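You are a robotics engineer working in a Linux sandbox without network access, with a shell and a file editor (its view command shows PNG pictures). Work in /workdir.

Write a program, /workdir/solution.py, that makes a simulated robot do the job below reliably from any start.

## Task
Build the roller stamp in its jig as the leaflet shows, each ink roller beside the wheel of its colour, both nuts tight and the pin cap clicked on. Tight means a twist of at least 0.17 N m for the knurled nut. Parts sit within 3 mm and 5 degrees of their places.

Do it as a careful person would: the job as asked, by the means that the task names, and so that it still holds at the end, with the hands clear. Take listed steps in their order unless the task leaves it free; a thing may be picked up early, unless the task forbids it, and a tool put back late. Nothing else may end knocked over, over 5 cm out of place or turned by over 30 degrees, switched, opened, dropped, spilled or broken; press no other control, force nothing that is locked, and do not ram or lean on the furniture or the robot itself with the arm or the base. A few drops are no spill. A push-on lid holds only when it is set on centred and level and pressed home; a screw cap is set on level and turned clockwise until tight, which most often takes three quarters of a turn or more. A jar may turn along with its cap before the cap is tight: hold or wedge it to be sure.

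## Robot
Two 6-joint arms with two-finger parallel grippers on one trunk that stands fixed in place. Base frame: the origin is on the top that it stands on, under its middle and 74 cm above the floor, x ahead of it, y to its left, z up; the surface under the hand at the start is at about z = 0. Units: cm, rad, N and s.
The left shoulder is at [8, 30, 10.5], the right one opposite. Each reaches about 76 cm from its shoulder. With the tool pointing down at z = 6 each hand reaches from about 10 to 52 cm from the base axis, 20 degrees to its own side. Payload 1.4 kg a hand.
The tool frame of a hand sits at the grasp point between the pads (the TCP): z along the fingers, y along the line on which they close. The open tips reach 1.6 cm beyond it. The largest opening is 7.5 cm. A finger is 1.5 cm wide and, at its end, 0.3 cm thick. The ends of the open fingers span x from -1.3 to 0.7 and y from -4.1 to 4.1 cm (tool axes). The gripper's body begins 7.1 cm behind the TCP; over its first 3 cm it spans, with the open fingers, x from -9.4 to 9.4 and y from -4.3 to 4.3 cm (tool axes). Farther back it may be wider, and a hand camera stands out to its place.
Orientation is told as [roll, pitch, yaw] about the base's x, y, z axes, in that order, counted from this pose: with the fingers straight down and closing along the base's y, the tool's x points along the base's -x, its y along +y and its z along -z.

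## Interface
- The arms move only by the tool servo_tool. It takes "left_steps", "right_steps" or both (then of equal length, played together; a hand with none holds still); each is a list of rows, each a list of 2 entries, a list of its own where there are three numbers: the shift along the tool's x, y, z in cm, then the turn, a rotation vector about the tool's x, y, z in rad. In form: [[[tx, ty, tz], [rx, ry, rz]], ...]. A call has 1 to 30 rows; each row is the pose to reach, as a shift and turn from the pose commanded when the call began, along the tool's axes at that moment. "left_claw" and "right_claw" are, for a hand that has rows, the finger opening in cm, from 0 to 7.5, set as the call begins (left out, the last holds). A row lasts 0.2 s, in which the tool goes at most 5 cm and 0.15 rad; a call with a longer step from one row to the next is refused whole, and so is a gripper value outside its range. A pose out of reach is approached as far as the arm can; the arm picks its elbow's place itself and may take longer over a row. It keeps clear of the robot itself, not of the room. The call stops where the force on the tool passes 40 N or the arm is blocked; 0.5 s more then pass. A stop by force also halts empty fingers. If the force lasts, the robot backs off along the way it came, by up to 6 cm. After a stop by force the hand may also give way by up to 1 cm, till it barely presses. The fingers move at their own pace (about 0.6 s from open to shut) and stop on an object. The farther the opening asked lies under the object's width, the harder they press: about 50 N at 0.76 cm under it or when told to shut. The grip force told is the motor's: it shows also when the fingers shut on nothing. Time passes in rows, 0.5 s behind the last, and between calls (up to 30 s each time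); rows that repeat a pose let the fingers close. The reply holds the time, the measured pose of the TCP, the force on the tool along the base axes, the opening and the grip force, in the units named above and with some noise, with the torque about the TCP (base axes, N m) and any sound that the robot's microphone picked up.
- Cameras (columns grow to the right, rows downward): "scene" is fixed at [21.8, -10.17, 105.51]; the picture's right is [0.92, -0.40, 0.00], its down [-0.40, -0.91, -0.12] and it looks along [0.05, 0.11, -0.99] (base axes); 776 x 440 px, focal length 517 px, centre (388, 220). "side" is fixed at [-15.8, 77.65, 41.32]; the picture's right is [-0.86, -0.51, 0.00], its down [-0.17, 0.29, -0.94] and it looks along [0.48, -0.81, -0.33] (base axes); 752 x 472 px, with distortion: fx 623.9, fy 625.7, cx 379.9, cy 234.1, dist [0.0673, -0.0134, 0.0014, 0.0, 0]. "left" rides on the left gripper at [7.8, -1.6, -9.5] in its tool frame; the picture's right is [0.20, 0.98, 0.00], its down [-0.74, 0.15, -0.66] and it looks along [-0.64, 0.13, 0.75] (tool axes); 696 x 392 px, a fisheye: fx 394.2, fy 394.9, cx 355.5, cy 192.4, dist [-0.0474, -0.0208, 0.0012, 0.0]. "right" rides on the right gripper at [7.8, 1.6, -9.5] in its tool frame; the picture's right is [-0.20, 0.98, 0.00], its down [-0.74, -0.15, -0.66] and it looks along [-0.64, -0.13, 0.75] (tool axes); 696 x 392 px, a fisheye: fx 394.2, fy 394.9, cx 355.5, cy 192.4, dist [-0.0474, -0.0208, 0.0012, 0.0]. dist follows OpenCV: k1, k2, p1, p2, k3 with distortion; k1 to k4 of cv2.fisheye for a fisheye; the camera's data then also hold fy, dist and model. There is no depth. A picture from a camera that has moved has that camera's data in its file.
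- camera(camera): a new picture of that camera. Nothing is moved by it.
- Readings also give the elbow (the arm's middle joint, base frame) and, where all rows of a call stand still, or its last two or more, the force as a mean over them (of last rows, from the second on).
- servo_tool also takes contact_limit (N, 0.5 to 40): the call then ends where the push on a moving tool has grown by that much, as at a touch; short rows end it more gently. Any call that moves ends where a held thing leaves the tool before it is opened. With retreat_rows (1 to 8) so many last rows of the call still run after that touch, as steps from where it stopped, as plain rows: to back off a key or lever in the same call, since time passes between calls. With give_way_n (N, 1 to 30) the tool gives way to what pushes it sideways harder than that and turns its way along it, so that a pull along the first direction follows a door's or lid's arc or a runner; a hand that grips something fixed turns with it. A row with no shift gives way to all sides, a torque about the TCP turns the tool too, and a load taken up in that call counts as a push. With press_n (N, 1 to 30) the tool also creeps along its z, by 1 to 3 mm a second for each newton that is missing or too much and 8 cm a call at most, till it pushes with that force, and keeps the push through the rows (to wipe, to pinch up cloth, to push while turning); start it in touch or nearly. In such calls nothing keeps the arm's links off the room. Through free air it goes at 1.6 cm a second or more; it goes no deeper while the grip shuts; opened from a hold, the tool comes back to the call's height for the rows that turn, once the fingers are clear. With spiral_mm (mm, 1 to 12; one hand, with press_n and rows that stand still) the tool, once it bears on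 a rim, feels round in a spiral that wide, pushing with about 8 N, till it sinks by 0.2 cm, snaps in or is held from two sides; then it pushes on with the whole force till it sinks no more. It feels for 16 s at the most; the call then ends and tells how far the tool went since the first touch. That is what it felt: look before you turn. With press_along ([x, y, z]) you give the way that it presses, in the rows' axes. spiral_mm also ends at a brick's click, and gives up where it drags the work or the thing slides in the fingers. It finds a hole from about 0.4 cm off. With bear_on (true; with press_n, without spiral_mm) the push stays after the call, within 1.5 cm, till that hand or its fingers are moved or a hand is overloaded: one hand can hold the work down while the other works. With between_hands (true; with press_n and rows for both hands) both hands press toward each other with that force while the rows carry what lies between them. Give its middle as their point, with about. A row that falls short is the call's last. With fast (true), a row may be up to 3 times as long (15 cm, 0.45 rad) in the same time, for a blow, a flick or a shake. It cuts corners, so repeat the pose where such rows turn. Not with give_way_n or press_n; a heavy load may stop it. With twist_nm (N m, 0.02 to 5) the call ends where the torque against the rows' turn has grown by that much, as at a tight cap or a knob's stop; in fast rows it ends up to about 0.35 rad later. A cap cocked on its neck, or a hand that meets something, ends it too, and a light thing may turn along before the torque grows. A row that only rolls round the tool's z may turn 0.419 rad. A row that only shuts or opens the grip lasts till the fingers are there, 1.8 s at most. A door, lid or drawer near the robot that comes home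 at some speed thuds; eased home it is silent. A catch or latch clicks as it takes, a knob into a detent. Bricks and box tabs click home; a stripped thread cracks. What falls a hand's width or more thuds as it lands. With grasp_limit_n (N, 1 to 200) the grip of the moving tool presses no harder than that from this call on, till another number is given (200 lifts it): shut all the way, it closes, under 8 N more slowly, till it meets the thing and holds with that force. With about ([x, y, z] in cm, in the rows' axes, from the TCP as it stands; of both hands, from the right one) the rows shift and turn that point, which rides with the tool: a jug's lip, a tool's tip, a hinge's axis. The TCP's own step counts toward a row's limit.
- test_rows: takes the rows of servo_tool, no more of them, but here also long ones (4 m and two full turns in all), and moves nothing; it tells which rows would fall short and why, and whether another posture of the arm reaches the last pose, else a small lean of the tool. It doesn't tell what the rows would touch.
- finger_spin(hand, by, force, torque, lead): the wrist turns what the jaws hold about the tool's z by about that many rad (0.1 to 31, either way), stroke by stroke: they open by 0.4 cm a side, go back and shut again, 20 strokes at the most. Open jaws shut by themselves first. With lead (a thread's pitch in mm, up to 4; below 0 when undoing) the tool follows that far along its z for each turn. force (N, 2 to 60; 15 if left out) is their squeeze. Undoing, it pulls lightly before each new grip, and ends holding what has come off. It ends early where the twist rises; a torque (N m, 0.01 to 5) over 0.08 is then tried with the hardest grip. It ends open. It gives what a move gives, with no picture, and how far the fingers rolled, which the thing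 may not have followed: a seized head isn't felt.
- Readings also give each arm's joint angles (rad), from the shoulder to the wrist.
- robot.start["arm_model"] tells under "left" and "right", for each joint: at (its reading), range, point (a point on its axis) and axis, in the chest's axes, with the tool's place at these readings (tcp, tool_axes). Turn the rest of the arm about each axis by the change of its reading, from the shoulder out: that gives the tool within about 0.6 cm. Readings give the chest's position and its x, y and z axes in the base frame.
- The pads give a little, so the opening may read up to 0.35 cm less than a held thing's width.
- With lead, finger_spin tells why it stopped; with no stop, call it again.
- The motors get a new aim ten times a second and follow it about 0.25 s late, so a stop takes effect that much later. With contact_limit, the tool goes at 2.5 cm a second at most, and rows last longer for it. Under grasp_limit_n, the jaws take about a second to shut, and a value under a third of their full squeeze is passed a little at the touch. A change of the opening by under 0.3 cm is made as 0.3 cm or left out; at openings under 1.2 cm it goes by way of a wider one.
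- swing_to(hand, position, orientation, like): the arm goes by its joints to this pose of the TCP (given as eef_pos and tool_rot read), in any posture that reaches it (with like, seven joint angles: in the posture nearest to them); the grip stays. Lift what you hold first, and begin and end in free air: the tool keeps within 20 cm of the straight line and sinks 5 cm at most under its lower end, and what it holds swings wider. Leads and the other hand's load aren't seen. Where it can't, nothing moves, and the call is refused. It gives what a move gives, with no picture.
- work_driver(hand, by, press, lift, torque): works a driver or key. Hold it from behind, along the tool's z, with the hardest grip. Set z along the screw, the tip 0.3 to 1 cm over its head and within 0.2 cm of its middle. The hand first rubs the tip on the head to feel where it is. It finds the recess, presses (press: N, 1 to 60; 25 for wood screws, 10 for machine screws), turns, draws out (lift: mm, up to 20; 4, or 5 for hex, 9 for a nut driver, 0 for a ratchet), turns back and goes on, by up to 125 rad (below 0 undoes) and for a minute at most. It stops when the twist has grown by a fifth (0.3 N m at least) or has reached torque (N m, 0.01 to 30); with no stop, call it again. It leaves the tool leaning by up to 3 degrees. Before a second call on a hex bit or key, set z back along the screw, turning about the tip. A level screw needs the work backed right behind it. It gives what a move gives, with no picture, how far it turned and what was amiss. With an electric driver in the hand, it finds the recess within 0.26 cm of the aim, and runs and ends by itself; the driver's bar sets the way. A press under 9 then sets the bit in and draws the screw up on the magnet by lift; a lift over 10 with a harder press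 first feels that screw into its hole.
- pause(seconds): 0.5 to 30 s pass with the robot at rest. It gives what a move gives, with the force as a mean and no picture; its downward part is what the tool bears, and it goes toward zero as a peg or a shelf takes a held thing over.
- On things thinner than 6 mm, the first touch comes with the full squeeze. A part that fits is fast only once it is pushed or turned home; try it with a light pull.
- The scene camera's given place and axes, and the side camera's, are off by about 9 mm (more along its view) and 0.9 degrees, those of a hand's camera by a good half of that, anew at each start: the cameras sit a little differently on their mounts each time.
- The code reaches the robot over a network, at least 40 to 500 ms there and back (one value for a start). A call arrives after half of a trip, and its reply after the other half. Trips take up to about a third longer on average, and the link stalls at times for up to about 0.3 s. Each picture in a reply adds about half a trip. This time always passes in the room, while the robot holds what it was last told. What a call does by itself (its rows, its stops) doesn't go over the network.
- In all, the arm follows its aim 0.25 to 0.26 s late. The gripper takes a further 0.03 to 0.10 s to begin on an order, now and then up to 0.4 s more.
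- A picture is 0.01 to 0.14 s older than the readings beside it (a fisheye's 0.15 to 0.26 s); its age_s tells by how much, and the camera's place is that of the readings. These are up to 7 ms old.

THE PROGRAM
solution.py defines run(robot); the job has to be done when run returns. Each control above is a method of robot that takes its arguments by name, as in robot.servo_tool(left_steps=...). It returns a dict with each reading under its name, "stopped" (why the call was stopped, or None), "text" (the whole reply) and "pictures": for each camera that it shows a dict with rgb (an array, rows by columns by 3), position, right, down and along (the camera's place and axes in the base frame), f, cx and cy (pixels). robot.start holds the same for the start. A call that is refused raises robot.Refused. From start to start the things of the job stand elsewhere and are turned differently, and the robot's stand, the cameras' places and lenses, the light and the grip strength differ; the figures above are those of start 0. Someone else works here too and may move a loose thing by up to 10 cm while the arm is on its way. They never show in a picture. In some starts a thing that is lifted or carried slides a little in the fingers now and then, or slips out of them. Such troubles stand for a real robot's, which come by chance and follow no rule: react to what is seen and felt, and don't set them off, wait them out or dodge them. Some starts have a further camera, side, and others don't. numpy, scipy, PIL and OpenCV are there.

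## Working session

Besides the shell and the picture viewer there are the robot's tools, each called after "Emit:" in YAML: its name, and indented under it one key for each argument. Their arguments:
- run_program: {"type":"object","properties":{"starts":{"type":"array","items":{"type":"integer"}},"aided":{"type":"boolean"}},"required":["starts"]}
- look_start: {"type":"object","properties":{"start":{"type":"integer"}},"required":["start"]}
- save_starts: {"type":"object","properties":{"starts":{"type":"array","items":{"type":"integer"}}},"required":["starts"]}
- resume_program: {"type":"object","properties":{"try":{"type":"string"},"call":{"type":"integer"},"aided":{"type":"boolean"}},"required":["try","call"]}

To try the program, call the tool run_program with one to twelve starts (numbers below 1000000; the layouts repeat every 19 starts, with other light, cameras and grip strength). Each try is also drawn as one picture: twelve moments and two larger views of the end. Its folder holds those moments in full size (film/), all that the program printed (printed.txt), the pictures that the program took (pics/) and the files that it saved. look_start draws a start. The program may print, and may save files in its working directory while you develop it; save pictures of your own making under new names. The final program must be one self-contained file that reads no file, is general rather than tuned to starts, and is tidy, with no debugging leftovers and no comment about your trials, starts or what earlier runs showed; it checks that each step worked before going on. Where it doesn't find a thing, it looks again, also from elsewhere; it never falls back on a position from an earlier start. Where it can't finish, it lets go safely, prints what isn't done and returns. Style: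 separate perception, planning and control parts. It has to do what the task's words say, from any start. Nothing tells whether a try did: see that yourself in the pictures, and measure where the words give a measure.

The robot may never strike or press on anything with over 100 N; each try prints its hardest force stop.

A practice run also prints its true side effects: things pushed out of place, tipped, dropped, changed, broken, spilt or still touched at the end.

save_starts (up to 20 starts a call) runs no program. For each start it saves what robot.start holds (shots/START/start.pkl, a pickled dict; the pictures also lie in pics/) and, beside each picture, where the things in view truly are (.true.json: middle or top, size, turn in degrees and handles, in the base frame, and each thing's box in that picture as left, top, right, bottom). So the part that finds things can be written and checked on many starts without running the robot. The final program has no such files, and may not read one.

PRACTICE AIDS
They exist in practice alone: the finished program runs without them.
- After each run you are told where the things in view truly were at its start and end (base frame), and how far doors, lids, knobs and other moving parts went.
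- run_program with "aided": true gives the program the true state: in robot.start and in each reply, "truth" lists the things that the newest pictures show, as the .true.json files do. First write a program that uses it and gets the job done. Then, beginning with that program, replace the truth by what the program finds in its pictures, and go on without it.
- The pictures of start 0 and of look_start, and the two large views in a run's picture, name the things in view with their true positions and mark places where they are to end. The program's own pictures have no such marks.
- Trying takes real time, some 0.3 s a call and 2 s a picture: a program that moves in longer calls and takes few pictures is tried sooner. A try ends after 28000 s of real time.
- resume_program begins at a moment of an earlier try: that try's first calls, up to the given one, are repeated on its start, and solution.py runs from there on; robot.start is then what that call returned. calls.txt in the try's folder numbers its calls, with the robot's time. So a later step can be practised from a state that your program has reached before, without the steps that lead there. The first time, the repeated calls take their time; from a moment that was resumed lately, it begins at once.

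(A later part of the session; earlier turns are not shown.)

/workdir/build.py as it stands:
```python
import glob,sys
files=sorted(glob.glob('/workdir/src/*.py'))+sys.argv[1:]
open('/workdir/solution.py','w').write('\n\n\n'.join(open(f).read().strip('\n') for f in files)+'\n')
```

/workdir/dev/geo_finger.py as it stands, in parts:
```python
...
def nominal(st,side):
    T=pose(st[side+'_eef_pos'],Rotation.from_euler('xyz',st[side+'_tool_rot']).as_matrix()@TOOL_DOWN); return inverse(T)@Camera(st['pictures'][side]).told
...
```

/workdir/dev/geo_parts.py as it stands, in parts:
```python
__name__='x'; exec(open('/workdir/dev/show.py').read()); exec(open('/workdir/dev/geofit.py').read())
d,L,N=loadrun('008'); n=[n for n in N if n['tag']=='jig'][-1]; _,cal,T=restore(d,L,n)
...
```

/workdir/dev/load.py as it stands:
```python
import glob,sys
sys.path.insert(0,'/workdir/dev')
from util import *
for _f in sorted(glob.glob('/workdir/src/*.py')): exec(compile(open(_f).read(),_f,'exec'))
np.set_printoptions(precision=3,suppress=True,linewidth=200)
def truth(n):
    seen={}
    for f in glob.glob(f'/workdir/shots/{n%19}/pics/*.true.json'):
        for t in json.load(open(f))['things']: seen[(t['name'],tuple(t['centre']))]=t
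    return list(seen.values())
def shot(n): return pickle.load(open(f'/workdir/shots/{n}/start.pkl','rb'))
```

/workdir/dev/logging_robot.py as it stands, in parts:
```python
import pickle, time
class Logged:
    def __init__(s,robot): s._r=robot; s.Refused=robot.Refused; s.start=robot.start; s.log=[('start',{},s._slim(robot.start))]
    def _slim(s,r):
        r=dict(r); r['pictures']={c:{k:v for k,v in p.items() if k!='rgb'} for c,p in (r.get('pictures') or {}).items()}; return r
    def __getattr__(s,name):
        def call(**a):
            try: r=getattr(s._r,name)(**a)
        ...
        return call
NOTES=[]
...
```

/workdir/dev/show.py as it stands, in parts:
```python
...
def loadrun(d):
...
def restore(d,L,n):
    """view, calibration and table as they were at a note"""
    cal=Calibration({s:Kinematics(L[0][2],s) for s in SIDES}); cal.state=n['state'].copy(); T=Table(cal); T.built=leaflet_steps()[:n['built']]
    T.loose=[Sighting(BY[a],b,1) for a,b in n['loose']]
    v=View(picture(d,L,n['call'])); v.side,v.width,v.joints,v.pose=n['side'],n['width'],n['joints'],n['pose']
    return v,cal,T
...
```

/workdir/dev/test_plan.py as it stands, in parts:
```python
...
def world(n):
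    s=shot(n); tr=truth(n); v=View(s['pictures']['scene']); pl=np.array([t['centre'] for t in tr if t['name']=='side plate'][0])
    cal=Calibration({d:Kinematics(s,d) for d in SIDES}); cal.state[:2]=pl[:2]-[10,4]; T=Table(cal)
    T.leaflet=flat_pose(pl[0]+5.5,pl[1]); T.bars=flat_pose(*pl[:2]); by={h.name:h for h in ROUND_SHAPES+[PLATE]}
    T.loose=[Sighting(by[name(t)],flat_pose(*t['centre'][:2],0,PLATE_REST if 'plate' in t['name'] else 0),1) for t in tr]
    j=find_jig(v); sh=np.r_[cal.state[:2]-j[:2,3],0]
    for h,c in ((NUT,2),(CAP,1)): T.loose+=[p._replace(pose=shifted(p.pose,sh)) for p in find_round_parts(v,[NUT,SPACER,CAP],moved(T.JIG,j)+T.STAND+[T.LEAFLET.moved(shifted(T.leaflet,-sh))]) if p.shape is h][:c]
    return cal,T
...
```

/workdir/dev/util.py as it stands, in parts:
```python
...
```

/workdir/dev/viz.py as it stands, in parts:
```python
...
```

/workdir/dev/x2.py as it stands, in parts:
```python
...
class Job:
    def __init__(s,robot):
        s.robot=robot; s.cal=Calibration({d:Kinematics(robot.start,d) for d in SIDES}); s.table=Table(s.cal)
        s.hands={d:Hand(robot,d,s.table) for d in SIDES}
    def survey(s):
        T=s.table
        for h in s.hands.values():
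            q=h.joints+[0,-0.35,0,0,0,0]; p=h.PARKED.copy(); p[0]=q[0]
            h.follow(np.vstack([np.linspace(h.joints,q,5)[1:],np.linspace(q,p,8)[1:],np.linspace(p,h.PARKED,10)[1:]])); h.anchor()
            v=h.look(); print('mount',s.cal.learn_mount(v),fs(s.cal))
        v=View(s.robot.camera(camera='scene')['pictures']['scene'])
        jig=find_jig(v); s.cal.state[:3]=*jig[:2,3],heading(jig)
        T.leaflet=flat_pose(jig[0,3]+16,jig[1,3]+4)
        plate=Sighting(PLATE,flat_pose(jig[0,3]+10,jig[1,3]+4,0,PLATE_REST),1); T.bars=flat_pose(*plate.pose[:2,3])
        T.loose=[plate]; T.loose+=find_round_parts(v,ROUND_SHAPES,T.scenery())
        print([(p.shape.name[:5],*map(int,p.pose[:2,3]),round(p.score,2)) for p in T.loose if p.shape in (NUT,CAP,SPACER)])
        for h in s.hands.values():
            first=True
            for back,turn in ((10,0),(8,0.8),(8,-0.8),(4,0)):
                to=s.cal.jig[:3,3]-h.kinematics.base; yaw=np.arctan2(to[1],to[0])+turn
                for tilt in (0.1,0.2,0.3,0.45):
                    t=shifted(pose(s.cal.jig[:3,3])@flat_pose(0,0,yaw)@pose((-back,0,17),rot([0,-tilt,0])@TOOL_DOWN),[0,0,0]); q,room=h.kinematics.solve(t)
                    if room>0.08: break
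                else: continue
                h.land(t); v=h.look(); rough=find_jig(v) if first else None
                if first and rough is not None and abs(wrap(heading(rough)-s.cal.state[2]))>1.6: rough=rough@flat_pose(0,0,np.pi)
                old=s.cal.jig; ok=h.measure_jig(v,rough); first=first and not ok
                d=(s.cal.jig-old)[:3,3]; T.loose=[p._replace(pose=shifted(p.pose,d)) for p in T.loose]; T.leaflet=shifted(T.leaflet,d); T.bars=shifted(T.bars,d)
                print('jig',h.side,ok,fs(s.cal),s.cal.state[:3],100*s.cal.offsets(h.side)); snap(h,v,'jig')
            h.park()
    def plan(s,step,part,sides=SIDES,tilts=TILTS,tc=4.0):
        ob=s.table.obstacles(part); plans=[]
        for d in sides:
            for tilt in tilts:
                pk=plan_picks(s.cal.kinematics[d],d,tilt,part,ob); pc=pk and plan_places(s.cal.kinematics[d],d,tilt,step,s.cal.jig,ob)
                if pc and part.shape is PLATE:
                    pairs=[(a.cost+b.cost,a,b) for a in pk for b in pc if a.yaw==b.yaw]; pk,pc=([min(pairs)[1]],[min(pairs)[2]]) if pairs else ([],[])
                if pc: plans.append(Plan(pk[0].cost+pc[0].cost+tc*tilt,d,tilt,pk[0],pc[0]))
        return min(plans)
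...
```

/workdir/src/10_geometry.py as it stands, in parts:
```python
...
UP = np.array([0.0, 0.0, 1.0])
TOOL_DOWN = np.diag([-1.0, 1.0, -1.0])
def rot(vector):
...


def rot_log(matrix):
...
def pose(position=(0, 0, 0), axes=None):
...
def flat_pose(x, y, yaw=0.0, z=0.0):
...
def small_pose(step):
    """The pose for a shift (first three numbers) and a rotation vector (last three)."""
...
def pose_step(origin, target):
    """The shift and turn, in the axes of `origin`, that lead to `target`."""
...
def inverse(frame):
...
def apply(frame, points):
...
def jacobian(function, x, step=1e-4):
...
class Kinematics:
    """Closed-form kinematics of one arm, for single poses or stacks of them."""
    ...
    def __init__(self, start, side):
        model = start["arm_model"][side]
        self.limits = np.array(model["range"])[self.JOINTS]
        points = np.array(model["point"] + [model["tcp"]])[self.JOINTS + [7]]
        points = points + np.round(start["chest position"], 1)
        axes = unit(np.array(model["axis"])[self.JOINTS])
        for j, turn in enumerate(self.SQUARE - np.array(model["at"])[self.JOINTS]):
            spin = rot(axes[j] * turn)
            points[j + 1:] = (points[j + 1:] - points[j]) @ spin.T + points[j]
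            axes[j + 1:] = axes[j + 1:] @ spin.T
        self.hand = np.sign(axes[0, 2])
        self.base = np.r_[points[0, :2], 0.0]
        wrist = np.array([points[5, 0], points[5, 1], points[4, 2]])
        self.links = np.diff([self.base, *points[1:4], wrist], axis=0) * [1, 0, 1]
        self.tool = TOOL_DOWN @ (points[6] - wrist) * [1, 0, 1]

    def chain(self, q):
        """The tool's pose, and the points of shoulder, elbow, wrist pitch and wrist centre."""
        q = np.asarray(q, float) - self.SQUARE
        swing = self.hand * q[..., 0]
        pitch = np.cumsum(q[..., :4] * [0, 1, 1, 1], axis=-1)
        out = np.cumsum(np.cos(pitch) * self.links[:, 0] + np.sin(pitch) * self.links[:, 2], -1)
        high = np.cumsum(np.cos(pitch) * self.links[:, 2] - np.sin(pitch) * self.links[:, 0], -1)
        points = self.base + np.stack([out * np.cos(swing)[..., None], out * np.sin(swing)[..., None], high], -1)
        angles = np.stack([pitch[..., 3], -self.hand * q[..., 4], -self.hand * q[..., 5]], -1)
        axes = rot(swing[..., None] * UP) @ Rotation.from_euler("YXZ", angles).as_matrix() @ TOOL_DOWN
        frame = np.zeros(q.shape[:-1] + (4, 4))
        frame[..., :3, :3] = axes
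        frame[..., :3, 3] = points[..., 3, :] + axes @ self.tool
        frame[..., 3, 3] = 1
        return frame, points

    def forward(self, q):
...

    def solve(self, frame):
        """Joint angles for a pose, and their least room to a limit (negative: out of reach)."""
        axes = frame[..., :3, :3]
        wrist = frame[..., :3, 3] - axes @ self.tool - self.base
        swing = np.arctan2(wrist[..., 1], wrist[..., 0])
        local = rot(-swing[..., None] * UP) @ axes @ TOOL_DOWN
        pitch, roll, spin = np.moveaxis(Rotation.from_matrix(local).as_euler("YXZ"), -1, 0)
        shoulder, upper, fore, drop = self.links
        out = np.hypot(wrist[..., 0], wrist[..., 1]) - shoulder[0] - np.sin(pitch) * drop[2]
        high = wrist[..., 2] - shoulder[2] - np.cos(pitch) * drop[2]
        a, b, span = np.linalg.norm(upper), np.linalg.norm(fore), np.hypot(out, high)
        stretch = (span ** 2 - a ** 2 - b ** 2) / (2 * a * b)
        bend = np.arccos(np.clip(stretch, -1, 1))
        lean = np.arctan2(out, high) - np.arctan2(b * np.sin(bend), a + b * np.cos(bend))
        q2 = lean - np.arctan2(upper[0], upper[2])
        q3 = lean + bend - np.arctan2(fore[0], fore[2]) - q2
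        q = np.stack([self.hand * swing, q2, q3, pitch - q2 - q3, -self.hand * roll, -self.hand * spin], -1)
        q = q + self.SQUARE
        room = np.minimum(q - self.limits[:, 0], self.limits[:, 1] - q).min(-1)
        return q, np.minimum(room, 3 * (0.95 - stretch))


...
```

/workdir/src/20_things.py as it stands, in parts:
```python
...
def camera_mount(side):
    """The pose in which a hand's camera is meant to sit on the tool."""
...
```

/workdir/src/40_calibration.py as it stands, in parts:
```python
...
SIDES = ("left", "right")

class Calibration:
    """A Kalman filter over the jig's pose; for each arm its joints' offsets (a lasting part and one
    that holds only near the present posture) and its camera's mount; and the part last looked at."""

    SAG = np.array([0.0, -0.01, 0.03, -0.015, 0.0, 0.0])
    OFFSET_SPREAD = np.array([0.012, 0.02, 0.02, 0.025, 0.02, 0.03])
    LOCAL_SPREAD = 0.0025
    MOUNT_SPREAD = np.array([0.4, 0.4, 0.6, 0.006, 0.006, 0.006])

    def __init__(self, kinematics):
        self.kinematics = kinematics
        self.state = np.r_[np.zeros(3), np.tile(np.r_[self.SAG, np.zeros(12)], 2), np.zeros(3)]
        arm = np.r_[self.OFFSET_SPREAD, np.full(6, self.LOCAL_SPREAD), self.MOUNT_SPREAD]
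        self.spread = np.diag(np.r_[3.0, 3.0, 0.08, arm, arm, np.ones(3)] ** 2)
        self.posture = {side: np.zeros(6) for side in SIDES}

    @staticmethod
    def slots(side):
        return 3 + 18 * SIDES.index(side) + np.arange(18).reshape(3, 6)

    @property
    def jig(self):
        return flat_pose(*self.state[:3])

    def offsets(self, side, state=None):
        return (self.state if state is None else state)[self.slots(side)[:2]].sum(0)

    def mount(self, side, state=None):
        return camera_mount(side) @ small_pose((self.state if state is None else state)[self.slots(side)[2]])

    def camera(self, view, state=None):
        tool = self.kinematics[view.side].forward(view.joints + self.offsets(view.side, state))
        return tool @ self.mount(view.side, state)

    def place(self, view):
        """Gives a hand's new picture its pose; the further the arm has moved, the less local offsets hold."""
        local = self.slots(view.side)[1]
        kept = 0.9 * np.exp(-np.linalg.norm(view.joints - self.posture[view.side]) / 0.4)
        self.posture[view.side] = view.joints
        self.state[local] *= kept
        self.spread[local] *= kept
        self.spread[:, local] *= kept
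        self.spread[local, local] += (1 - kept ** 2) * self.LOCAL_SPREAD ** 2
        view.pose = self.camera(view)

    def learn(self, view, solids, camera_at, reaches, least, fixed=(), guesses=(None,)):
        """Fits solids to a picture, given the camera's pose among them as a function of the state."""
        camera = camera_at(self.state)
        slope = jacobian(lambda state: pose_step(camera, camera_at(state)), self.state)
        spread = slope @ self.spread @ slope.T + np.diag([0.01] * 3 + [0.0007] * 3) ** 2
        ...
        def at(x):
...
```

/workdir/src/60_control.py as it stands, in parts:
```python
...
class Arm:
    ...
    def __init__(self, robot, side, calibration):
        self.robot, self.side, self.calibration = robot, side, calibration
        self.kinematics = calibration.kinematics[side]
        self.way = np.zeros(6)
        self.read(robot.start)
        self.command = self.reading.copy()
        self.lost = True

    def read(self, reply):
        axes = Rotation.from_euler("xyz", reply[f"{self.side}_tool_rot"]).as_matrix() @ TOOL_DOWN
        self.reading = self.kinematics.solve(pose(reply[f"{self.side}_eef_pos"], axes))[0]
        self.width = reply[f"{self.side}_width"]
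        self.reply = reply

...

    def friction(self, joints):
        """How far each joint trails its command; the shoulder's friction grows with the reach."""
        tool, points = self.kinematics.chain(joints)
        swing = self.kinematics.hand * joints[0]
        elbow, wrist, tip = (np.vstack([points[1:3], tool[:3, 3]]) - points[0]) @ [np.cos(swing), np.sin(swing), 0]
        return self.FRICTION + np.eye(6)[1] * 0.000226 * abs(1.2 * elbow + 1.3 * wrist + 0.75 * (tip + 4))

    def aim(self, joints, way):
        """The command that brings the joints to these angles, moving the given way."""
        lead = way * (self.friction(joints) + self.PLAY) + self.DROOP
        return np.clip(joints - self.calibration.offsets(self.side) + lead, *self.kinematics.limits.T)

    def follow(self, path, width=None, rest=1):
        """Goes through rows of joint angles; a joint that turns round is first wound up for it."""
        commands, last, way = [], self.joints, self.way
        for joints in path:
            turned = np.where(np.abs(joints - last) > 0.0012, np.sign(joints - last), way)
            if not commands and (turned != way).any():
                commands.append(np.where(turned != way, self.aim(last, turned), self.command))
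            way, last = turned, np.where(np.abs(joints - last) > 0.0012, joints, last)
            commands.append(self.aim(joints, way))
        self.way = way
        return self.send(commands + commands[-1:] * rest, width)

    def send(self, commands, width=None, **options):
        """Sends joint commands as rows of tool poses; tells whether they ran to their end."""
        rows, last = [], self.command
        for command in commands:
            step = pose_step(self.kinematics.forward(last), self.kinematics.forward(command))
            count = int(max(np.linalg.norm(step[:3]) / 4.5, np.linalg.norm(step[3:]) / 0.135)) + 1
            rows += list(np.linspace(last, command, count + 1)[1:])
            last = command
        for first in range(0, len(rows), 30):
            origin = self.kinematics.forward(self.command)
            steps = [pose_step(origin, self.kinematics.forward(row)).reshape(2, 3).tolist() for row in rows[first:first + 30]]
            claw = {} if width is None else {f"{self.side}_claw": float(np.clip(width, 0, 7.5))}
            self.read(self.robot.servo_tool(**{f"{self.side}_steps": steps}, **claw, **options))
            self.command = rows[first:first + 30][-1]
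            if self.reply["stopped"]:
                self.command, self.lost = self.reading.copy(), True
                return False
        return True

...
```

```bash
cd /workdir && cat > dev/fitk3.py <<'E'
exec(open('/workdir/dev/load.py').read()); from scipy.optimize import least_squares
V=pickle.load(open('/tmp/poses.pkl','rb')); start=shot(15)
for side,m0 in (('left',[-0.04,0.08,-0.669,-0.007,0.001,-0.001]),('right',[0.298,-0.608,-0.209,-0.003,-0.001,0.002])):
    K=Kinematics(start,side); W=[v for v in V if v[0]==side]
    Q=np.array([v[1] if v[1] is not None else K.solve(v[3]@inverse(camera_mount(side)))[0] for v in W]); C=np.array([v[2] for v in W]); print(side,len(W),'q range',Q.min(0).round(1),Q.max(0).round(1))
    tool,pts=K.chain(Q); sw=K.hand*Q[:,0]; u=np.stack([np.cos(sw),np.sin(sw),0*sw],1); r=lambda p:np.sum((p-K.base)*u,1); com=(tool@pose((-2,0,-9)))[:,:3,3]
    e,w,t,s=r(pts[:,1]),r(pts[:,2]),r(com),r(pts[:,0]); lat=np.cross(u,com-pts[:,3])[:,2]
    names=['off']*6+['mount']*6+['sag']*4+['base']*5+['link']*4+['gain']*6
    def cam(x):
        off=np.tile(x[:6],(len(Q),1))+x[25:31]*(Q-Q.mean(0))
        off[:,1]+=x[12]*((1.2*(e-s)+1.3*(w-s)+0.75*(t-s))/100); off[:,2]+=x[13]*((0.8*(w-e)+0.75*(t-e))/40); off[:,3]+=x[14]*(t-w)/10; off[:,4]+=x[15]*lat/10
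        k=copy(K); k.links=K.links.copy(); k.links[1,2]+=x[21]; k.links[2,0]+=x[22]; k.links[3,2]+=x[23]; k.tool=K.tool+[0,0,x[24]]
        return pose(K.base)@small_pose(np.r_[x[16:21],0])@pose(-K.base)@k.forward(Q+off)@camera_mount(side)@small_pose(np.array(m0)+x[6:12])
    def err(x): return np.array([pose_step(a@pose((0,0,20)),b@pose((0,0,20))) for a,b in zip(cam(x),C)])
    for use in ('','mount','sag','base','link','gain','sag base','mount sag base link gain'):
        sig=np.r_[[.05]*6,[.2,.2,.2,.01,.01,.01] if 'mount' in use else [.02,.02,.02,.001,.001,.001],[.03]*4,[.5,.5,.5,.02,.02],[.4]*4,[.02]*6]*[1 if n in use+'offmount' else 1e-4 for n in names]
        R=least_squares(lambda z:np.r_[(err(z*sig)/[.04,.04,.08,.003,.003,.003]).ravel(),z],np.zeros(31),loss='soft_l1'); x=R.x*sig; E=err(x)
        print('%-9s cost %4.0f'%(use[:9],R.cost),'mad',(1.5*np.median(np.abs(E),0)*[1,1,1,100,100,100]).round(2),'off',(100*x[:6]).round(1),*[(n,(x*np.r_[[100]*6,1,1,1,[100]*7,1,1,1,100,100,[1]*4,[100]*6])[np.array(names)==n].round(2).tolist()) for n in use.split()])
E
python3 dev/fitk3.py
```

```text
left 62 q range [-0.1 -0.7  1.1  1.   1.2 -1.8] [1.4 0.7 2.2 1.5 2.  1.8]
          cost  318 mad [0.1  0.12 0.09 0.28 0.42 0.41] off [-0.1  0.2  0.9  0.7  1.6  2.1]
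mount     cost  304 mad [0.1  0.12 0.09 0.28 0.43 0.41] off [-0.1  0.2  1.1  0.5  1.6  2.1] ('mount', [0.01, 0.12, -0.03, -1.07, 0.04, -0.14])
sag       cost  307 mad [0.09 0.11 0.09 0.32 0.49 0.42] off [-0.1  0.1 -0.3  0.8  1.6  2.1] ('sag', [0.12, 0.99, 0.44, -1.06])
base      cost  182 mad [0.05 0.08 0.06 0.23 0.32 0.34] off [ 0.2  0.4 -0.6  2.5  0.4  2.5] ('base', [0.53, 0.22, -0.55, 0.7, -1.41])
link      cost  314 mad [0.09 0.11 0.1  0.27 0.43 0.42] off [-0.1  0.2  1.2  0.4  1.6  2.1] ('link', [0.12, -0.0, -0.11, -0.09])
gain      cost  276 mad [0.08 0.13 0.09 0.22 0.32 0.35] off [0.  0.3 0.7 0.8 1.6 2.2] ('gain', [-1.31, 0.4, 0.21, -0.54, -1.06, -0.31])
sag base  cost  142 mad [0.03 0.06 0.05 0.16 0.25 0.41] off [ 0.2 -0.1  1.1  0.9  0.6  2.5] ('sag', [1.14, 0.34, 1.48, -2.02]) ('base', [0.69, 0.06, -0.06, -0.03, -2.11])
mount sag cost  125 mad [0.04 0.05 0.05 0.16 0.22 0.33] off [ 0.3  0.7 -0.8  1.6  0.6  2.6] ('mount', [0.02, 0.04, -0.01, -0.53, -0.14, -0.33]) ('sag', [-0.29, 1.15, 0.88, -1.09]) ('base', [0.56, 0.18, -0.29, 0.24, -1.75]) ('link', [-0.03, 0.05, -0.04, -0.13]) ('gain', [-0.71, 0.77, -0.1, -0.59, -0.28, -0.2])
right 18 q range [ 0.6 -0.3  1.   0.5  1.1 -0.9] [1.  0.5 2.3 1.4 1.8 1. ]
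          cost   84 mad [0.13 0.1  0.11 0.38 0.24 0.15] off [-0.8  1.1 -0.1  0.9 -1.5 -2.8]
mount     cost   76 mad [0.07 0.09 0.14 0.37 0.18 0.17] off [-0.5  1.2  0.5  0.5 -1.6 -2.6] ('mount', [-0.09, 0.15, -0.03, -0.65, -0.21, 0.06])
sag       cost   59 mad [0.1  0.08 0.1  0.23 0.24 0.14] off [-0.8  0.5  0.2  0.8 -1.6 -2.8] ('sag', [0.35, -0.07, 1.3, 3.81])
base      cost   43 mad [0.06 0.03 0.06 0.22 0.17 0.17] off [-0.9  0.9 -0.1  2.  -3.1 -2.6] ('base', [0.62, -0.07, -0.29, -0.53, -1.76])
link      cost   73 mad [0.08 0.06 0.07 0.34 0.24 0.16] off [-0.7  0.9  0.4  0.5 -1.5 -2.7] ('link', [-0.29, 0.05, -0.09, -0.44])
gain      cost   67 mad [0.09 0.05 0.07 0.22 0.19 0.25] off [-0.7  0.9  0.3  0.7 -1.5 -2.7] ('gain', [-0.62, -1.31, -1.11, -1.21, -1.33, 0.13])
sag base  cost   27 mad [0.03 0.03 0.06 0.18 0.16 0.11] off [-0.5 -1.1  1.6  1.5 -2.9 -2.2] ('sag', [1.0, -0.74, 0.63, 3.26]) ('base', [0.7, -0.04, -0.19, -0.74, -1.11])
mount sag cost   20 mad [0.03 0.01 0.02 0.11 0.15 0.12] off [-0.4 -0.1  2.   0.6 -2.9 -2.2] ('mount', [-0.01, 0.09, -0.0, -0.07, -0.2, -0.21]) ('sag', [-0.44, -0.46, 0.49, 3.69]) ('base', [0.59, -0.08, -0.28, -0.63, -1.06]) ('link', [0.09, 0.02, -0.11, -0.27]) ('gain', [-0.33, 0.26, -0.65, -0.25, 0.65, -0.15])
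```

```bash
cd /workdir && python3 - <<'E'
s=open('src/10_geometry.py').read()
s=s.replace('''        self.tool = TOOL_DOWN @ (points[6] - wrist) * [1, 0, 1]
''','''        self.tool = TOOL_DOWN @ (points[6] - wrist) * [1, 0, 1]
        self.stand = np.eye(4)

    def displaced(self, step):
        """The same arm, shifted and leaning a little about its foot."""
        other = copy(self)
        other.stand = pose(self.base) @ small_pose(step) @ pose(-self.base)
        return other
''')
s=s.replace("        return frame, points\n","        return self.stand @ frame, apply(self.stand, points)\n")
s=s.replace('''        axes = frame[..., :3, :3]
        wrist =''','''        frame = inverse(self.stand) @ frame
        axes = frame[..., :3, :3]
        wrist =''')
s=s.replace('''    def solve(self, frame):''','''    def loads(self, q):
        """How hard the arm's weight turns each joint, in units of what is usual there."""
        tool, (shoulder, elbow, wrist, centre) = self.chain(q)
        out, hand = rot(self.hand * q[0] * UP)[0] * [1, -1, 0], apply(tool, (-2, 0, -9))
        return np.array([0, (1.2 * elbow + 1.3 * wrist + 0.75 * hand - 3.25 * shoulder) @ out / 100,
                         (0.8 * wrist + 0.75 * hand - 1.55 * elbow) @ out / 40, (hand - wrist) @ out / 10,
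                         np.cross(out, hand - centre)[2] * -self.hand / 10, 0])

    def solve(self, frame):''')
open('src/10_geometry.py','w').write(s)
s=open('src/40_calibration.py').read()
a=s.index('class Calibration'); b=s.index('    def place(self, view)')
s=s[:a]+'''class Calibration:
    """A Kalman filter over the jig's pose, the errors of both arms, and the part last looked at."""

    # An arm's errors, as expected and how far they may be off: offsets of its joints that last, offsets
    # that hold only near the present posture, its camera's mount, its stand, and its joints' sag.
    EXPECTED = np.array([np.zeros(6)] * 4 + [[0, 0.008, 0.005, 0.01, 0.02, 0]])
    SPREAD = np.array([[0.012, 0.015, 0.015, 0.02, 0.02, 0.03], [0.0015, 0.0015, 0.002, 0.002, 0.002, 0.0025],
                       [0.4, 0.4, 0.6, 0.006, 0.006, 0.006], [0.4, 0.4, 0.25, 0.01, 0.012, 0.001],
                       [0.001, 0.008, 0.008, 0.01, 0.015, 0.001]])

    def __init__(self, start):
        self.nominal = {side: Kinematics(start, side) for side in SIDES}
        self.state = np.r_[np.zeros(3), np.tile(self.EXPECTED.ravel(), 2), np.zeros(3)]
        self.spread = np.diag(np.r_[3.0, 3.0, 0.08, np.tile(self.SPREAD.ravel(), 2), np.ones(3)] ** 2)
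        self.posture = {side: np.zeros(6) for side in SIDES}

    @staticmethod
    def slots(side):
        return 3 + 30 * SIDES.index(side) + np.arange(30).reshape(5, 6)

    @property
    def jig(self):
        return flat_pose(*self.state[:3])

    def errors(self, side, state):
        return (self.state if state is None else state)[self.slots(side)]

    def kinematics(self, side, state=None):
        return self.nominal[side].displaced(self.errors(side, state)[3])

    def offsets(self, side, joints, state=None):
        lasting, local, _, _, sag = self.errors(side, state)
        return lasting + local + sag * self.nominal[side].loads(joints)

    def mount(self, side, state=None):
        return camera_mount(side) @ small_pose(self.errors(side, state)[2])

    def camera(self, view, state=None):
        joints = view.joints + self.offsets(view.side, view.joints, state)
        return self.kinematics(view.side, state).forward(joints) @ self.mount(view.side, state)

'''+s[b:]
s=s.replace("self.LOCAL_SPREAD ** 2","self.SPREAD[1] ** 2")
open('src/40_calibration.py','w').write(s)
s=open('src/60_control.py').read()
s=s.replace("        self.kinematics = calibration.kinematics[side]\n","        self.nominal = calibration.nominal[side]\n")
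s=s.replace("self.kinematics.solve","self.nominal.solve").replace("self.kinematics.forward(last)","self.nominal.forward(last)").replace("self.kinematics.forward(command)","self.nominal.forward(command)").replace("self.kinematics.forward(self.command)","self.nominal.forward(self.command)").replace("self.kinematics.forward(row)","self.nominal.forward(row)").replace("self.kinematics.limits","self.nominal.limits")
s=s.replace('''    @property
    def joints(self):
        return self.reading - self.PLAY * self.way + self.calibration.offsets(self.side)
''','''    @property
    def kinematics(self):
        return self.calibration.kinematics(self.side)

    @property
    def joints(self):
        return self.reading - self.PLAY * self.way + self.calibration.offsets(self.side, self.reading)
''')
a=s.index('    def friction'); b=s.index('    def follow')
s=s[:a]+'''    def aim(self, joints, way):
        """The command that brings the joints to these angles, moving the given way."""
        friction = self.FRICTION + np.eye(6)[1] * 0.0226 * abs(self.nominal.loads(joints)[1] + 0.03)
        reading = joints - self.calibration.offsets(self.side, joints - self.joints + self.reading)
        return np.clip(reading + way * (friction + self.PLAY) + self.DROOP, *self.nominal.limits.T)

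'''+s[b:]
open('src/60_control.py','w').write(s)
s=open('dev/x2.py').read()
s=s.replace("Calibration({d:Kinematics(robot.start,d) for d in SIDES})","Calibration(robot.start)").replace("s.cal.kinematics[d]","s.cal.kinematics(d)").replace(",100*s.cal.offsets(h.side))",")")
open('dev/x2.py','w').write(s)
s=open('dev/show.py').read(); s=s.replace("Calibration({s:Kinematics(L[0][2],s) for s in SIDES})","Calibration(L[0][2])"); open('dev/show.py','w').write(s)
s=open('dev/test_plan.py').read(); s=s.replace("Calibration({d:Kinematics(s,d) for d in SIDES})","Calibration(s)").replace("cal.kinematics[d]","cal.kinematics(d)"); open('dev/test_plan.py','w').write(s)
E
cat > /tmp/b.py <<'E'
exec(open('/workdir/dev/load.py').read())
for s in SIDES:
    K=Kinematics(shot(0),s); q=np.array([0.6,0.4,1.4,1.2,1.8,0.3]); print(K.loads(q)); tool,p=K.chain(q); sw=K.hand*q[0]; e,w,t=(np.vstack([p[1:3],tool[:3,3]])-p[0])@[np.cos(sw),np.sin(sw),0]; print(1.2*e+1.3*w+0.75*(t+4))
    com=lambda q:apply(K.forward(q),(-2,0,-9))[2]; print(-jacobian(lambda q:np.array([com(q)]),q)[0]/10); D=K.displaced(np.array([.3,.2,.1,.01,.02,0])); print(D.solve(D.forward(np.array([q,q]))))
E
python3 /tmp/b.py; python3 build.py dev/x2.py dev/logging_robot.py
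```

```text
[ 0.     0.85   0.974 -0.015  0.104  0.   ]
87.53219114696915
[-0.     3.535  2.506 -0.015 -0.103  0.042]
(array([[0.6, 0.4, 1.4, 1.2, 1.8, 0.3],
       [0.6, 0.4, 1.4, 1.2, 1.8, 0.3]]), array([0.336, 0.336]))
[ 0.     0.85   0.974 -0.015  0.104  0.   ]
87.51536074181573
[-0.     3.535  2.507 -0.015 -0.103  0.042]
(array([[0.6  , 0.4  , 1.399, 1.2  , 1.8  , 0.3  ],
       [0.6  , 0.4  , 1.399, 1.2  , 1.8  , 0.3  ]]), array([0.336, 0.336]))
```

```bash
cd /workdir && sed -i 's/np.cross(out, hand - centre)\[2\] \* -self.hand/np.cross(out, hand - centre)[2] * self.hand/' src/10_geometry.py && python3 build.py dev/x2.py dev/logging_robot.py
```

```text
(no output)
```

Emit:
run_program:
  starts: [15]

```text
start 15: the program ran to its end; ended at 437 s after 223 calls; force stops 0; side effects: wheel blue is still touched; picture: runs/009_start15/film.png
truly, at the start (base frame, cm): red picture wheel middle [23.0, 14.5, 0.6], turned -114.0 degrees; red ink roller middle [27.7, -23.9, 1.0], turned -59.0 degrees; yellow picture wheel middle [38.0, 21.1, 0.6], turned -112.0 degrees; spacer ring middle [20.2, -12.3, 0.4], turned -88.0 degrees; yellow ink roller middle [38.0, -22.2, 1.0], turned -4.0 degrees; green picture wheel middle [27.4, 27.6, 0.6], turned -3.0 degrees; spacer ring middle [16.7, -7.7, 0.4], turned -169.0 degrees; green ink roller middle [38.0, -13.9, 1.0], turned 85.0 degrees; blue picture wheel middle [38.5, 31.8, 0.6], turned -8.0 degrees; spacer ring middle [19.3, 0.5, 0.4], turned 107.0 degrees; blue ink roller middle [7.8, -3.4, 1.0], turned 110.0 degrees; purple picture wheel middle [17.1, 27.5, 0.6], turned 99.0 degrees; spacer ring middle [26.4, -3.1, 0.4], turned -86.0 degrees; purple ink roller middle [30.0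, -13.1, 1.0], turned -163.0 degrees; wooden grip middle [45.1, -22.3, 4.8], turned 8.0 degrees; side plate middle [44.0, 7.0, 1.3], turned -90.0 degrees
truly, at the end (base frame, cm): red picture wheel middle [34.1, 9.1, 2.6], turned -31.0 degrees; red ink roller middle [27.7, -23.9, 1.0], turned -59.0 degrees; yellow picture wheel middle [34.2, 9.2, 4.5], turned -112.0 degrees; spacer ring middle [34.1, 9.1, 3.5], turned -42.0 degrees; yellow ink roller middle [38.0, -22.2, 1.0], turned -4.0 degrees; green picture wheel middle [34.2, 9.1, 6.3], turned 87.0 degrees; spacer ring middle [34.2, 9.1, 5.4], turned 80.0 degrees; green ink roller middle [38.0, -13.9, 1.0], turned 85.0 degrees; blue picture wheel middle [33.3, 10.0, 12.9], turned -27.0 degrees; spacer ring middle [34.2, 9.2, 7.3], turned 156.0 degrees; blue ink roller middle [7.8, -3.4, 1.0], turned 110.0 degrees; purple picture wheel middle [17.1, 27.5, 0.6], turned 99.0 degrees; spacer ring middle [26.4, -3.1, 0.4], turned -86.0 degrees; purple ink roller middle [30.0, -13.1, 1.0], turned -163.0 degrees; wooden grip middle [45.1, -22.3, 4.8], turned 8.0 degrees; side plate middle [44.0, 7.0, 1.3], turned -90.0 degrees
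.02 0.02] 1.00/65
  err [-0.03  0.01  0.09] width 1.76 1.76 59.0 held True 0.98/45 [ 0.01 -0.   -0.01  0.    0.   -0.  ]
  hover held True 0.91/44 [ 0.01  0.   -0.01  0.    0.  ] jig True 0.94/253 [-0.02  0.02 -0.03]
  off [0.  0.1] landed 1 [0.03 0.12 0.5 ] -> [-0.05 -0.05 -1.19] [ 6.2 -2.8  2.9] None
  down [-0.02 -0.01 -0.05] [0.2 0.2 2.3] None sound None None
green wheel left 0.0 -0.17 1.40 5.8 t 263.9
  see [ 0.29 -0.32] 0.91/139  see [0.03 0.03] 0.91/156
  err [-0.07  0.02 -0.03] width 4.72 4.7 58.4 held True 0.79/173 [-0.06 -0.01  0.02  0.   -0.01 -0.  ]
  hover held True 0.86/173 [ 0.01 -0.    0.01  0.   -0.01] jig True 0.88/223 [-0.01  0.01 -0.03]
  off [0.15 0.  ] landed 0 [0.11 0.   0.25] -> [ 0.01 -0.02 -1.19] [ 4.8 -3.8  2.7] None
  down [-0.06 -0.01 -0.05] [0.7 1.  2.9] None sound None None
spacer left 0.0 0.52 1.40 7.0 t 307.4
  see [ 0.01 -0.07] 1.00/58  see [ 0.02 -0.03] 1.00/65
  err [-0.18  0.1   0.09] width 1.97 1.97 59.0 held True 0.91/57 [-0.09  0.   -0.02 -0.    0.   -0.  ]
  hover held True 0.95/57 [-0.  0. -0. -0.  0.] jig True 0.91/216 [-0.01  0.02 -0.03]
  off [0.   0.15] landed 2 [-0.08  0.24  0.34] -> [ 0.02  0.04 -1.24] [-0.3  0.   3.3] None
  down [-0.07 -0.1   0.06] [1.6 1.7 2.3] None sound None None
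blue wheel left 0.0 1.75 1.40 7.7 t 351.3
  see [ 0.17 -0.64] 0.92/144  see [-0.01 -0.05] 0.89/157
  err [-0.15 -0.05 -0.01] width 4.66 4.66 59.6 held True 0.84/173 [ 0.02  0.    0.01 -0.   -0.01  0.  ]
  hover held True 0.85/173 [ 0.01 -0.    0.   -0.   -0.01] jig True 0.88/197 [-0.01  0.02 -0.01]
  off [0.2 0. ] landed 2 [0.25 0.07 0.34] -> [ 0.19  0.06 -0.05] [ 5.2 -1.   7.8] None
  spiral [ 0.07 -0.48 -0.02] None clock: 403.8
left_eef_pos: [33.81, 8.38, 14.17]
left_tool_rot: [-0.116, 0.07, 1.389]
left_force: [4.2, -1.1, 9.8]
left_mean force: [1.26, 0.41, 8.0]
left_torque: [0.14, 0.07, -0.01]
left_width: 4.66
left_grip_force: 58.3
left_joint angles: [0.532, 0.117, 0.0, 1.656, 1.236, 1.545, 1.927]
left_elbow: 
  hover held True 0.85/173 [-0.01 -0.    0.01 -0.    0.  ] jig True 0.86/172 [-0.    0.01  0.01]
  off [0 0] landed 2 [-1.07  0.68 -0.01] -> [-1.04  0.61 -0.13] [-5.8  9.1  9.8] None
  spiral [-0.69  0.72 -0.09] None clock: 436.5
left_eef_pos: [33.22, 9.52, 13.97]
left_tool_rot: [0.012, 0.059, 1.387]
left_force: [-5.4, 8.8, 8.2]
left_mean force: [-1.67, 3.82, 8.52]
left_torque: [-0.05, -0.12, -0.03]
left_width: 4.66
left_grip_force: 58.2
left_joint angles: [0.492, 0.19, 0.0, 1.569, 1.375, 1.511, 1.88]
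left_elbow
blocked
```

```bash
cd /workdir; head -32 runs/009_start15/printed.txt | cut -c1-170; python3 - <<'E'
__name__='x'; exec(open('/workdir/dev/show.py').read())
d,L,N=loadrun('009')
for i,(n,a,r) in enumerate(L):
    if 'spiral_mm' in a: print(i,L[i-1][2]['text'][:12],r['text'][-420:].split(']]')[-1])
cal=Calibration(L[0][2]); cal.state=N[-1]['state']; print(cal.state[:3]); print(cal.errors('left',None)); print([(n['call'],n['tag']) for n in N[-12:]])
E
python3 dev/show.py 009 spiral,in 90
```

```text
mount True 0.97/289
mount True 0.73/310
[('pin c', 21, -15, 0.95), ('space', 18, -10, 0.93), ('space', 15, -5, 0.93), ('space', 17, 2, 0.93), ('space', 25, 0, 0.93), ('nut', 54, -14, 0.77), ('nut', 42, -11, 0.7
jig left True 0.88/630 [33.87  2.72 -0.02]
jig left True 0.85/780 [33.75  2.78 -0.02]
jig left True 0.93/594 [33.46  2.94 -0.  ]
jig left True 0.88/658 [33.5   2.95 -0.  ]
jig right True 0.88/777 [33.63  3.04 -0.  ]
jig right True 0.95/580 [33.5   2.96 -0.  ]
jig right True 0.83/810 [33.47  2.98  0.  ]
jig right True 0.86/699 [33.49  2.98  0.  ]
red wheel left 0.0 -0.17 1.40 5.4 t 48.9
  see [0.18 0.01] 0.91/140  see [-0.01 -0.01] 0.83/157
  err [ 0.04  0.01 -0.02] width 4.64 4.64 58.7 held True 0.78/176 [-0.05  0.   -0.    0.   -0.03  0.  ]
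  hover held True 0.90/175 [-0. -0. -0. -0.  0.] jig True 0.90/320 [-0.05  0.    0.01]
  off [0 0] landed 0 [-0.02 -0.01  0.32] -> [-0.03 -0.06 -1.1 ] [ 5.  -2.   2.8] None
  down [-0.08 -0.14 -0.07] [1.  0.6 2.1] None sound None None
spacer left 0.0 0.52 1.40 5.1 t 124.7
  see [-0.08 -0.01] 1.00/57  see [-0.    0.05] 1.00/65
  err [-0.09  0.15  0.07] width 1.76 1.76 58.4 held True 0.95/44 [ 0.   -0.   -0.02 -0.    0.01 -0.  ]
  hover held True 0.89/38 [ 0.01  0.   -0.01 -0.    0.01] jig True 0.91/269 [-0.03  0.03 -0.05]
  off [0 0] landed 2 [-0.   -0.05  0.47] -> [-0.   -0.05 -1.23] [ 6.  -2.4  2.9] None
  down [-0.1  -0.11 -0.08] [0.1 0.4 2.4] None sound None None
yellow wheel left 0.0 1.40 1.40 5.8 t 168.2
  see [ 0.32 -0.24] 0.99/142  see [ 0.02 -0.01] 0.96/156
  err [-0.24  0.06 -0.01] width 4.66 4.66 58.9 held True 0.83/173 [-0.02 -0.01 -0.   -0.    0.    0.  ]
  hover held True 0.83/173 [-0. -0.  0. -0.  0.] jig True 0.86/229 [-0.05  0.04 -0.04]
  off [0.1 0. ] landed 0 [0.13 0.01 0.4 ] -> [ 0.02  0.01 -1.2 ] [ 5.9 -2.2  1.8] None
  down [-0.09 -0.05 -0.04] [0.7 0.6 2.8] None sound None None
spacer left 0.0 -2.97 1.40 5.1 t 203.7
  see [-0.09  0.05] 1.00/57  see [0.02 0.02] 1.00/65
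  err [-0.03  0.01  0.09] width 1.76 1.76 59.0 held True 0.98/45 [ 0.01 -0.   -0.01  0.    0.   -0.  ]
209 taken 
222 taken 
[33.455  2.92   0.004]
[[-0.     0.001  0.     0.013  0.003  0.026]
 [-0.    -0.     0.     0.     0.    -0.   ]
 [-0.087  0.032 -0.653 -0.012  0.004 -0.002]
 [-0.053  0.065 -0.086  0.003 -0.014  0.   ]
 [ 0.     0.006  0.006  0.011  0.026  0.   ]]
[(181, 'down'), (184, 'seat'), (188, 'part'), (191, 'part'), (197, 'held0'), (197, 'held'), (200, 'hover'), (208, 'in'), (210, 'spiral'), (213, 'hover'), (221, 'in'), (223, 'spiral')]
```

View /tmp/a.png

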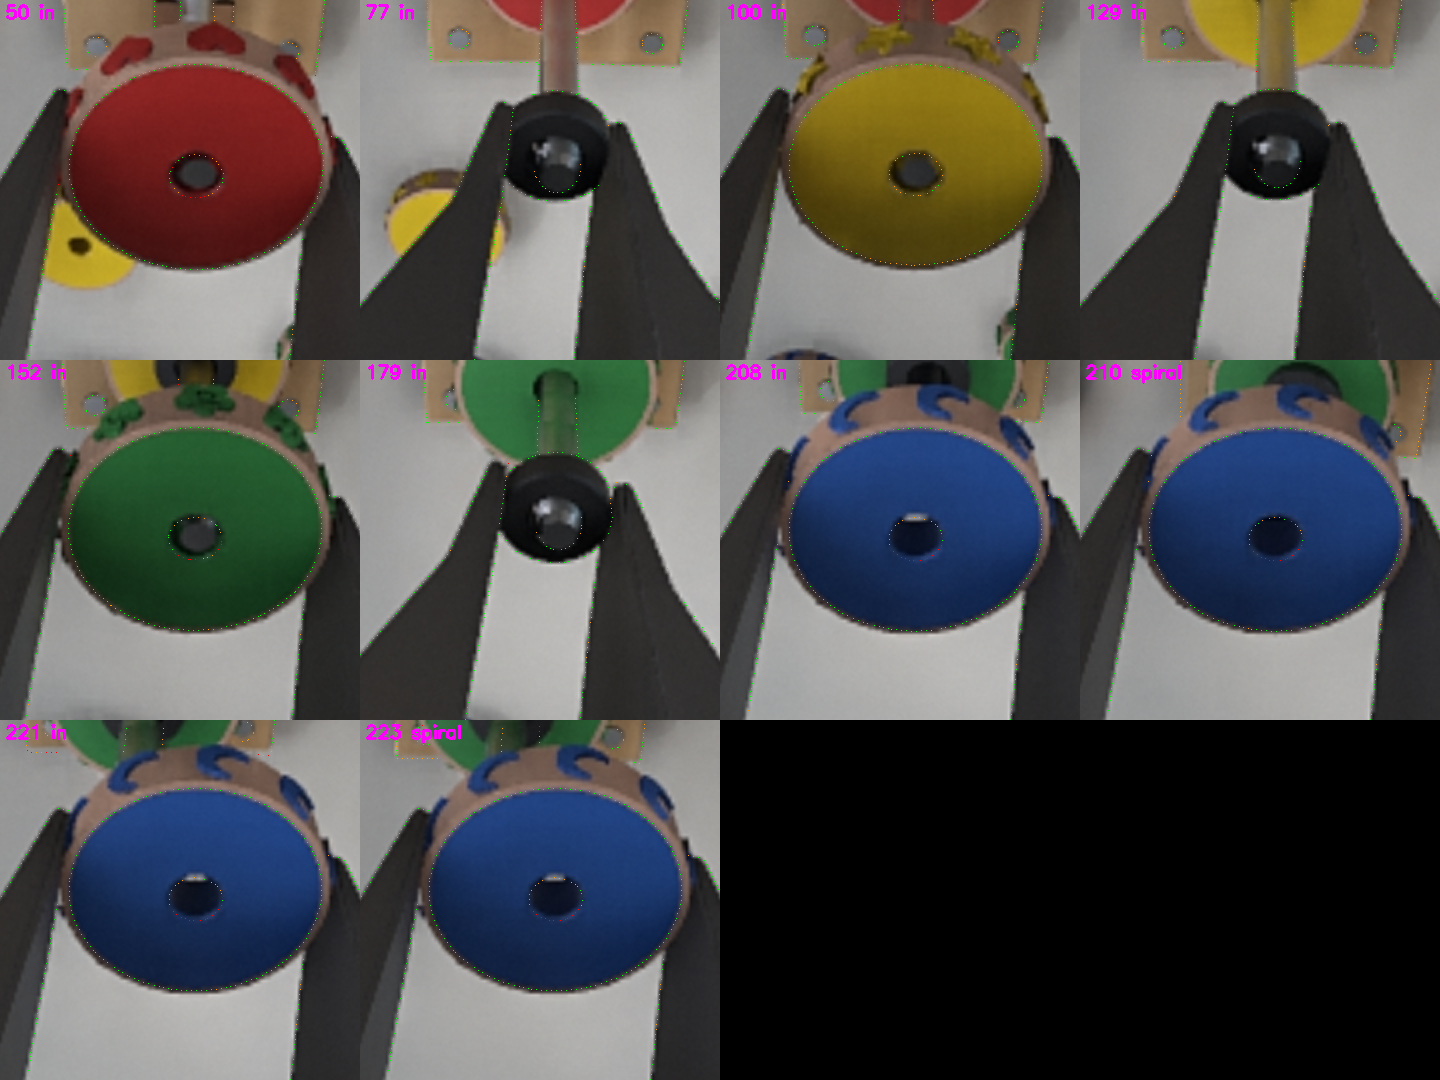

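```bash
cd /workdir && cat > dev/stiff.py <<'E'
__name__='x'; exec(open('/workdir/dev/show.py').read())
def trace(L,side):
    K=Kinematics(L[0][2],side); cmd=None; out=[]
    for i,(n,a,r) in enumerate(L):
        if 'refused' in r or side+'_eef_pos' not in r: continue
        T=pose(r[side+'_eef_pos'],Rotation.from_euler('xyz',r[side+'_tool_rot']).as_matrix()@TOOL_DOWN)
        if n=='swing_to' and a['hand']==side: cmd=pose(a['position'],Rotation.from_euler('xyz',a['orientation']).as_matrix()@TOOL_DOWN)
        elif n=='servo_tool' and side+'_steps' in a and cmd is not None:
            cmd=cmd@small_pose(np.ravel(a[side+'_steps'][-1]))
            if r['stopped'] or 'press_n' in a: cmd=None
        else: continue
        if cmd is None: continue
        q=K.solve(T)[0]; J=jacobian(lambda d:np.r_[(K.forward(q+d)-K.forward(q))[:3,3]/100,rot_log(K.forward(q+d)[:3,:3]@K.forward(q)[:3,:3].T)],np.zeros(6))
        w=np.r_[r[side+'_force'],r[side+'_torque']]; out.append((i,q,K.solve(cmd)[0]-q,-J.T@w,w))
    return out
if len(sys.argv)>1:
    d,L,N=loadrun(sys.argv[1]); O=trace(L,'left'); lag=np.array([o[2] for o in O]); tau=np.array([o[3] for o in O])
    from PIL import Image
    im=np.full((600,900,3),255,np.uint8)
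    for j in range(6):
        A=np.c_[lag[:,j],np.ones(len(lag))]; c=np.linalg.lstsq(A,tau[:,j],rcond=None)[0]; print(j+1,c,np.std(tau[:,j]-A@c).round(3),np.std(tau[:,j]).round(3))
        s=np.abs(tau[:,j]).max()
        for k,(a,b) in enumerate(zip(lag[:,j],tau[:,j])): cv2.circle(im,(int(j%3*300+150+a*2500),int(j//3*300+150-b/s*140)),2,(int(255*k/len(lag)),0,255-int(255*k/len(lag))),-1)
        cv2.rectangle(im,(j%3*300,j//3*300),(j%3*300+150,j//3*300+150),(200,200,200),1)
    cv2.imwrite('/tmp/a.png',im)
E
python3 dev/stiff.py 009
```

```text
1 [40.808  0.049] 0.278 0.421
2 [6.136 0.321] 0.828 0.841
3 [69.381  0.025] 0.744 1.439
4 [-25.719  -0.097] 0.822 0.976
5 [-0.576 -0.028] 0.149 0.15
6 [-0.164 -0.005] 0.16 0.16
```

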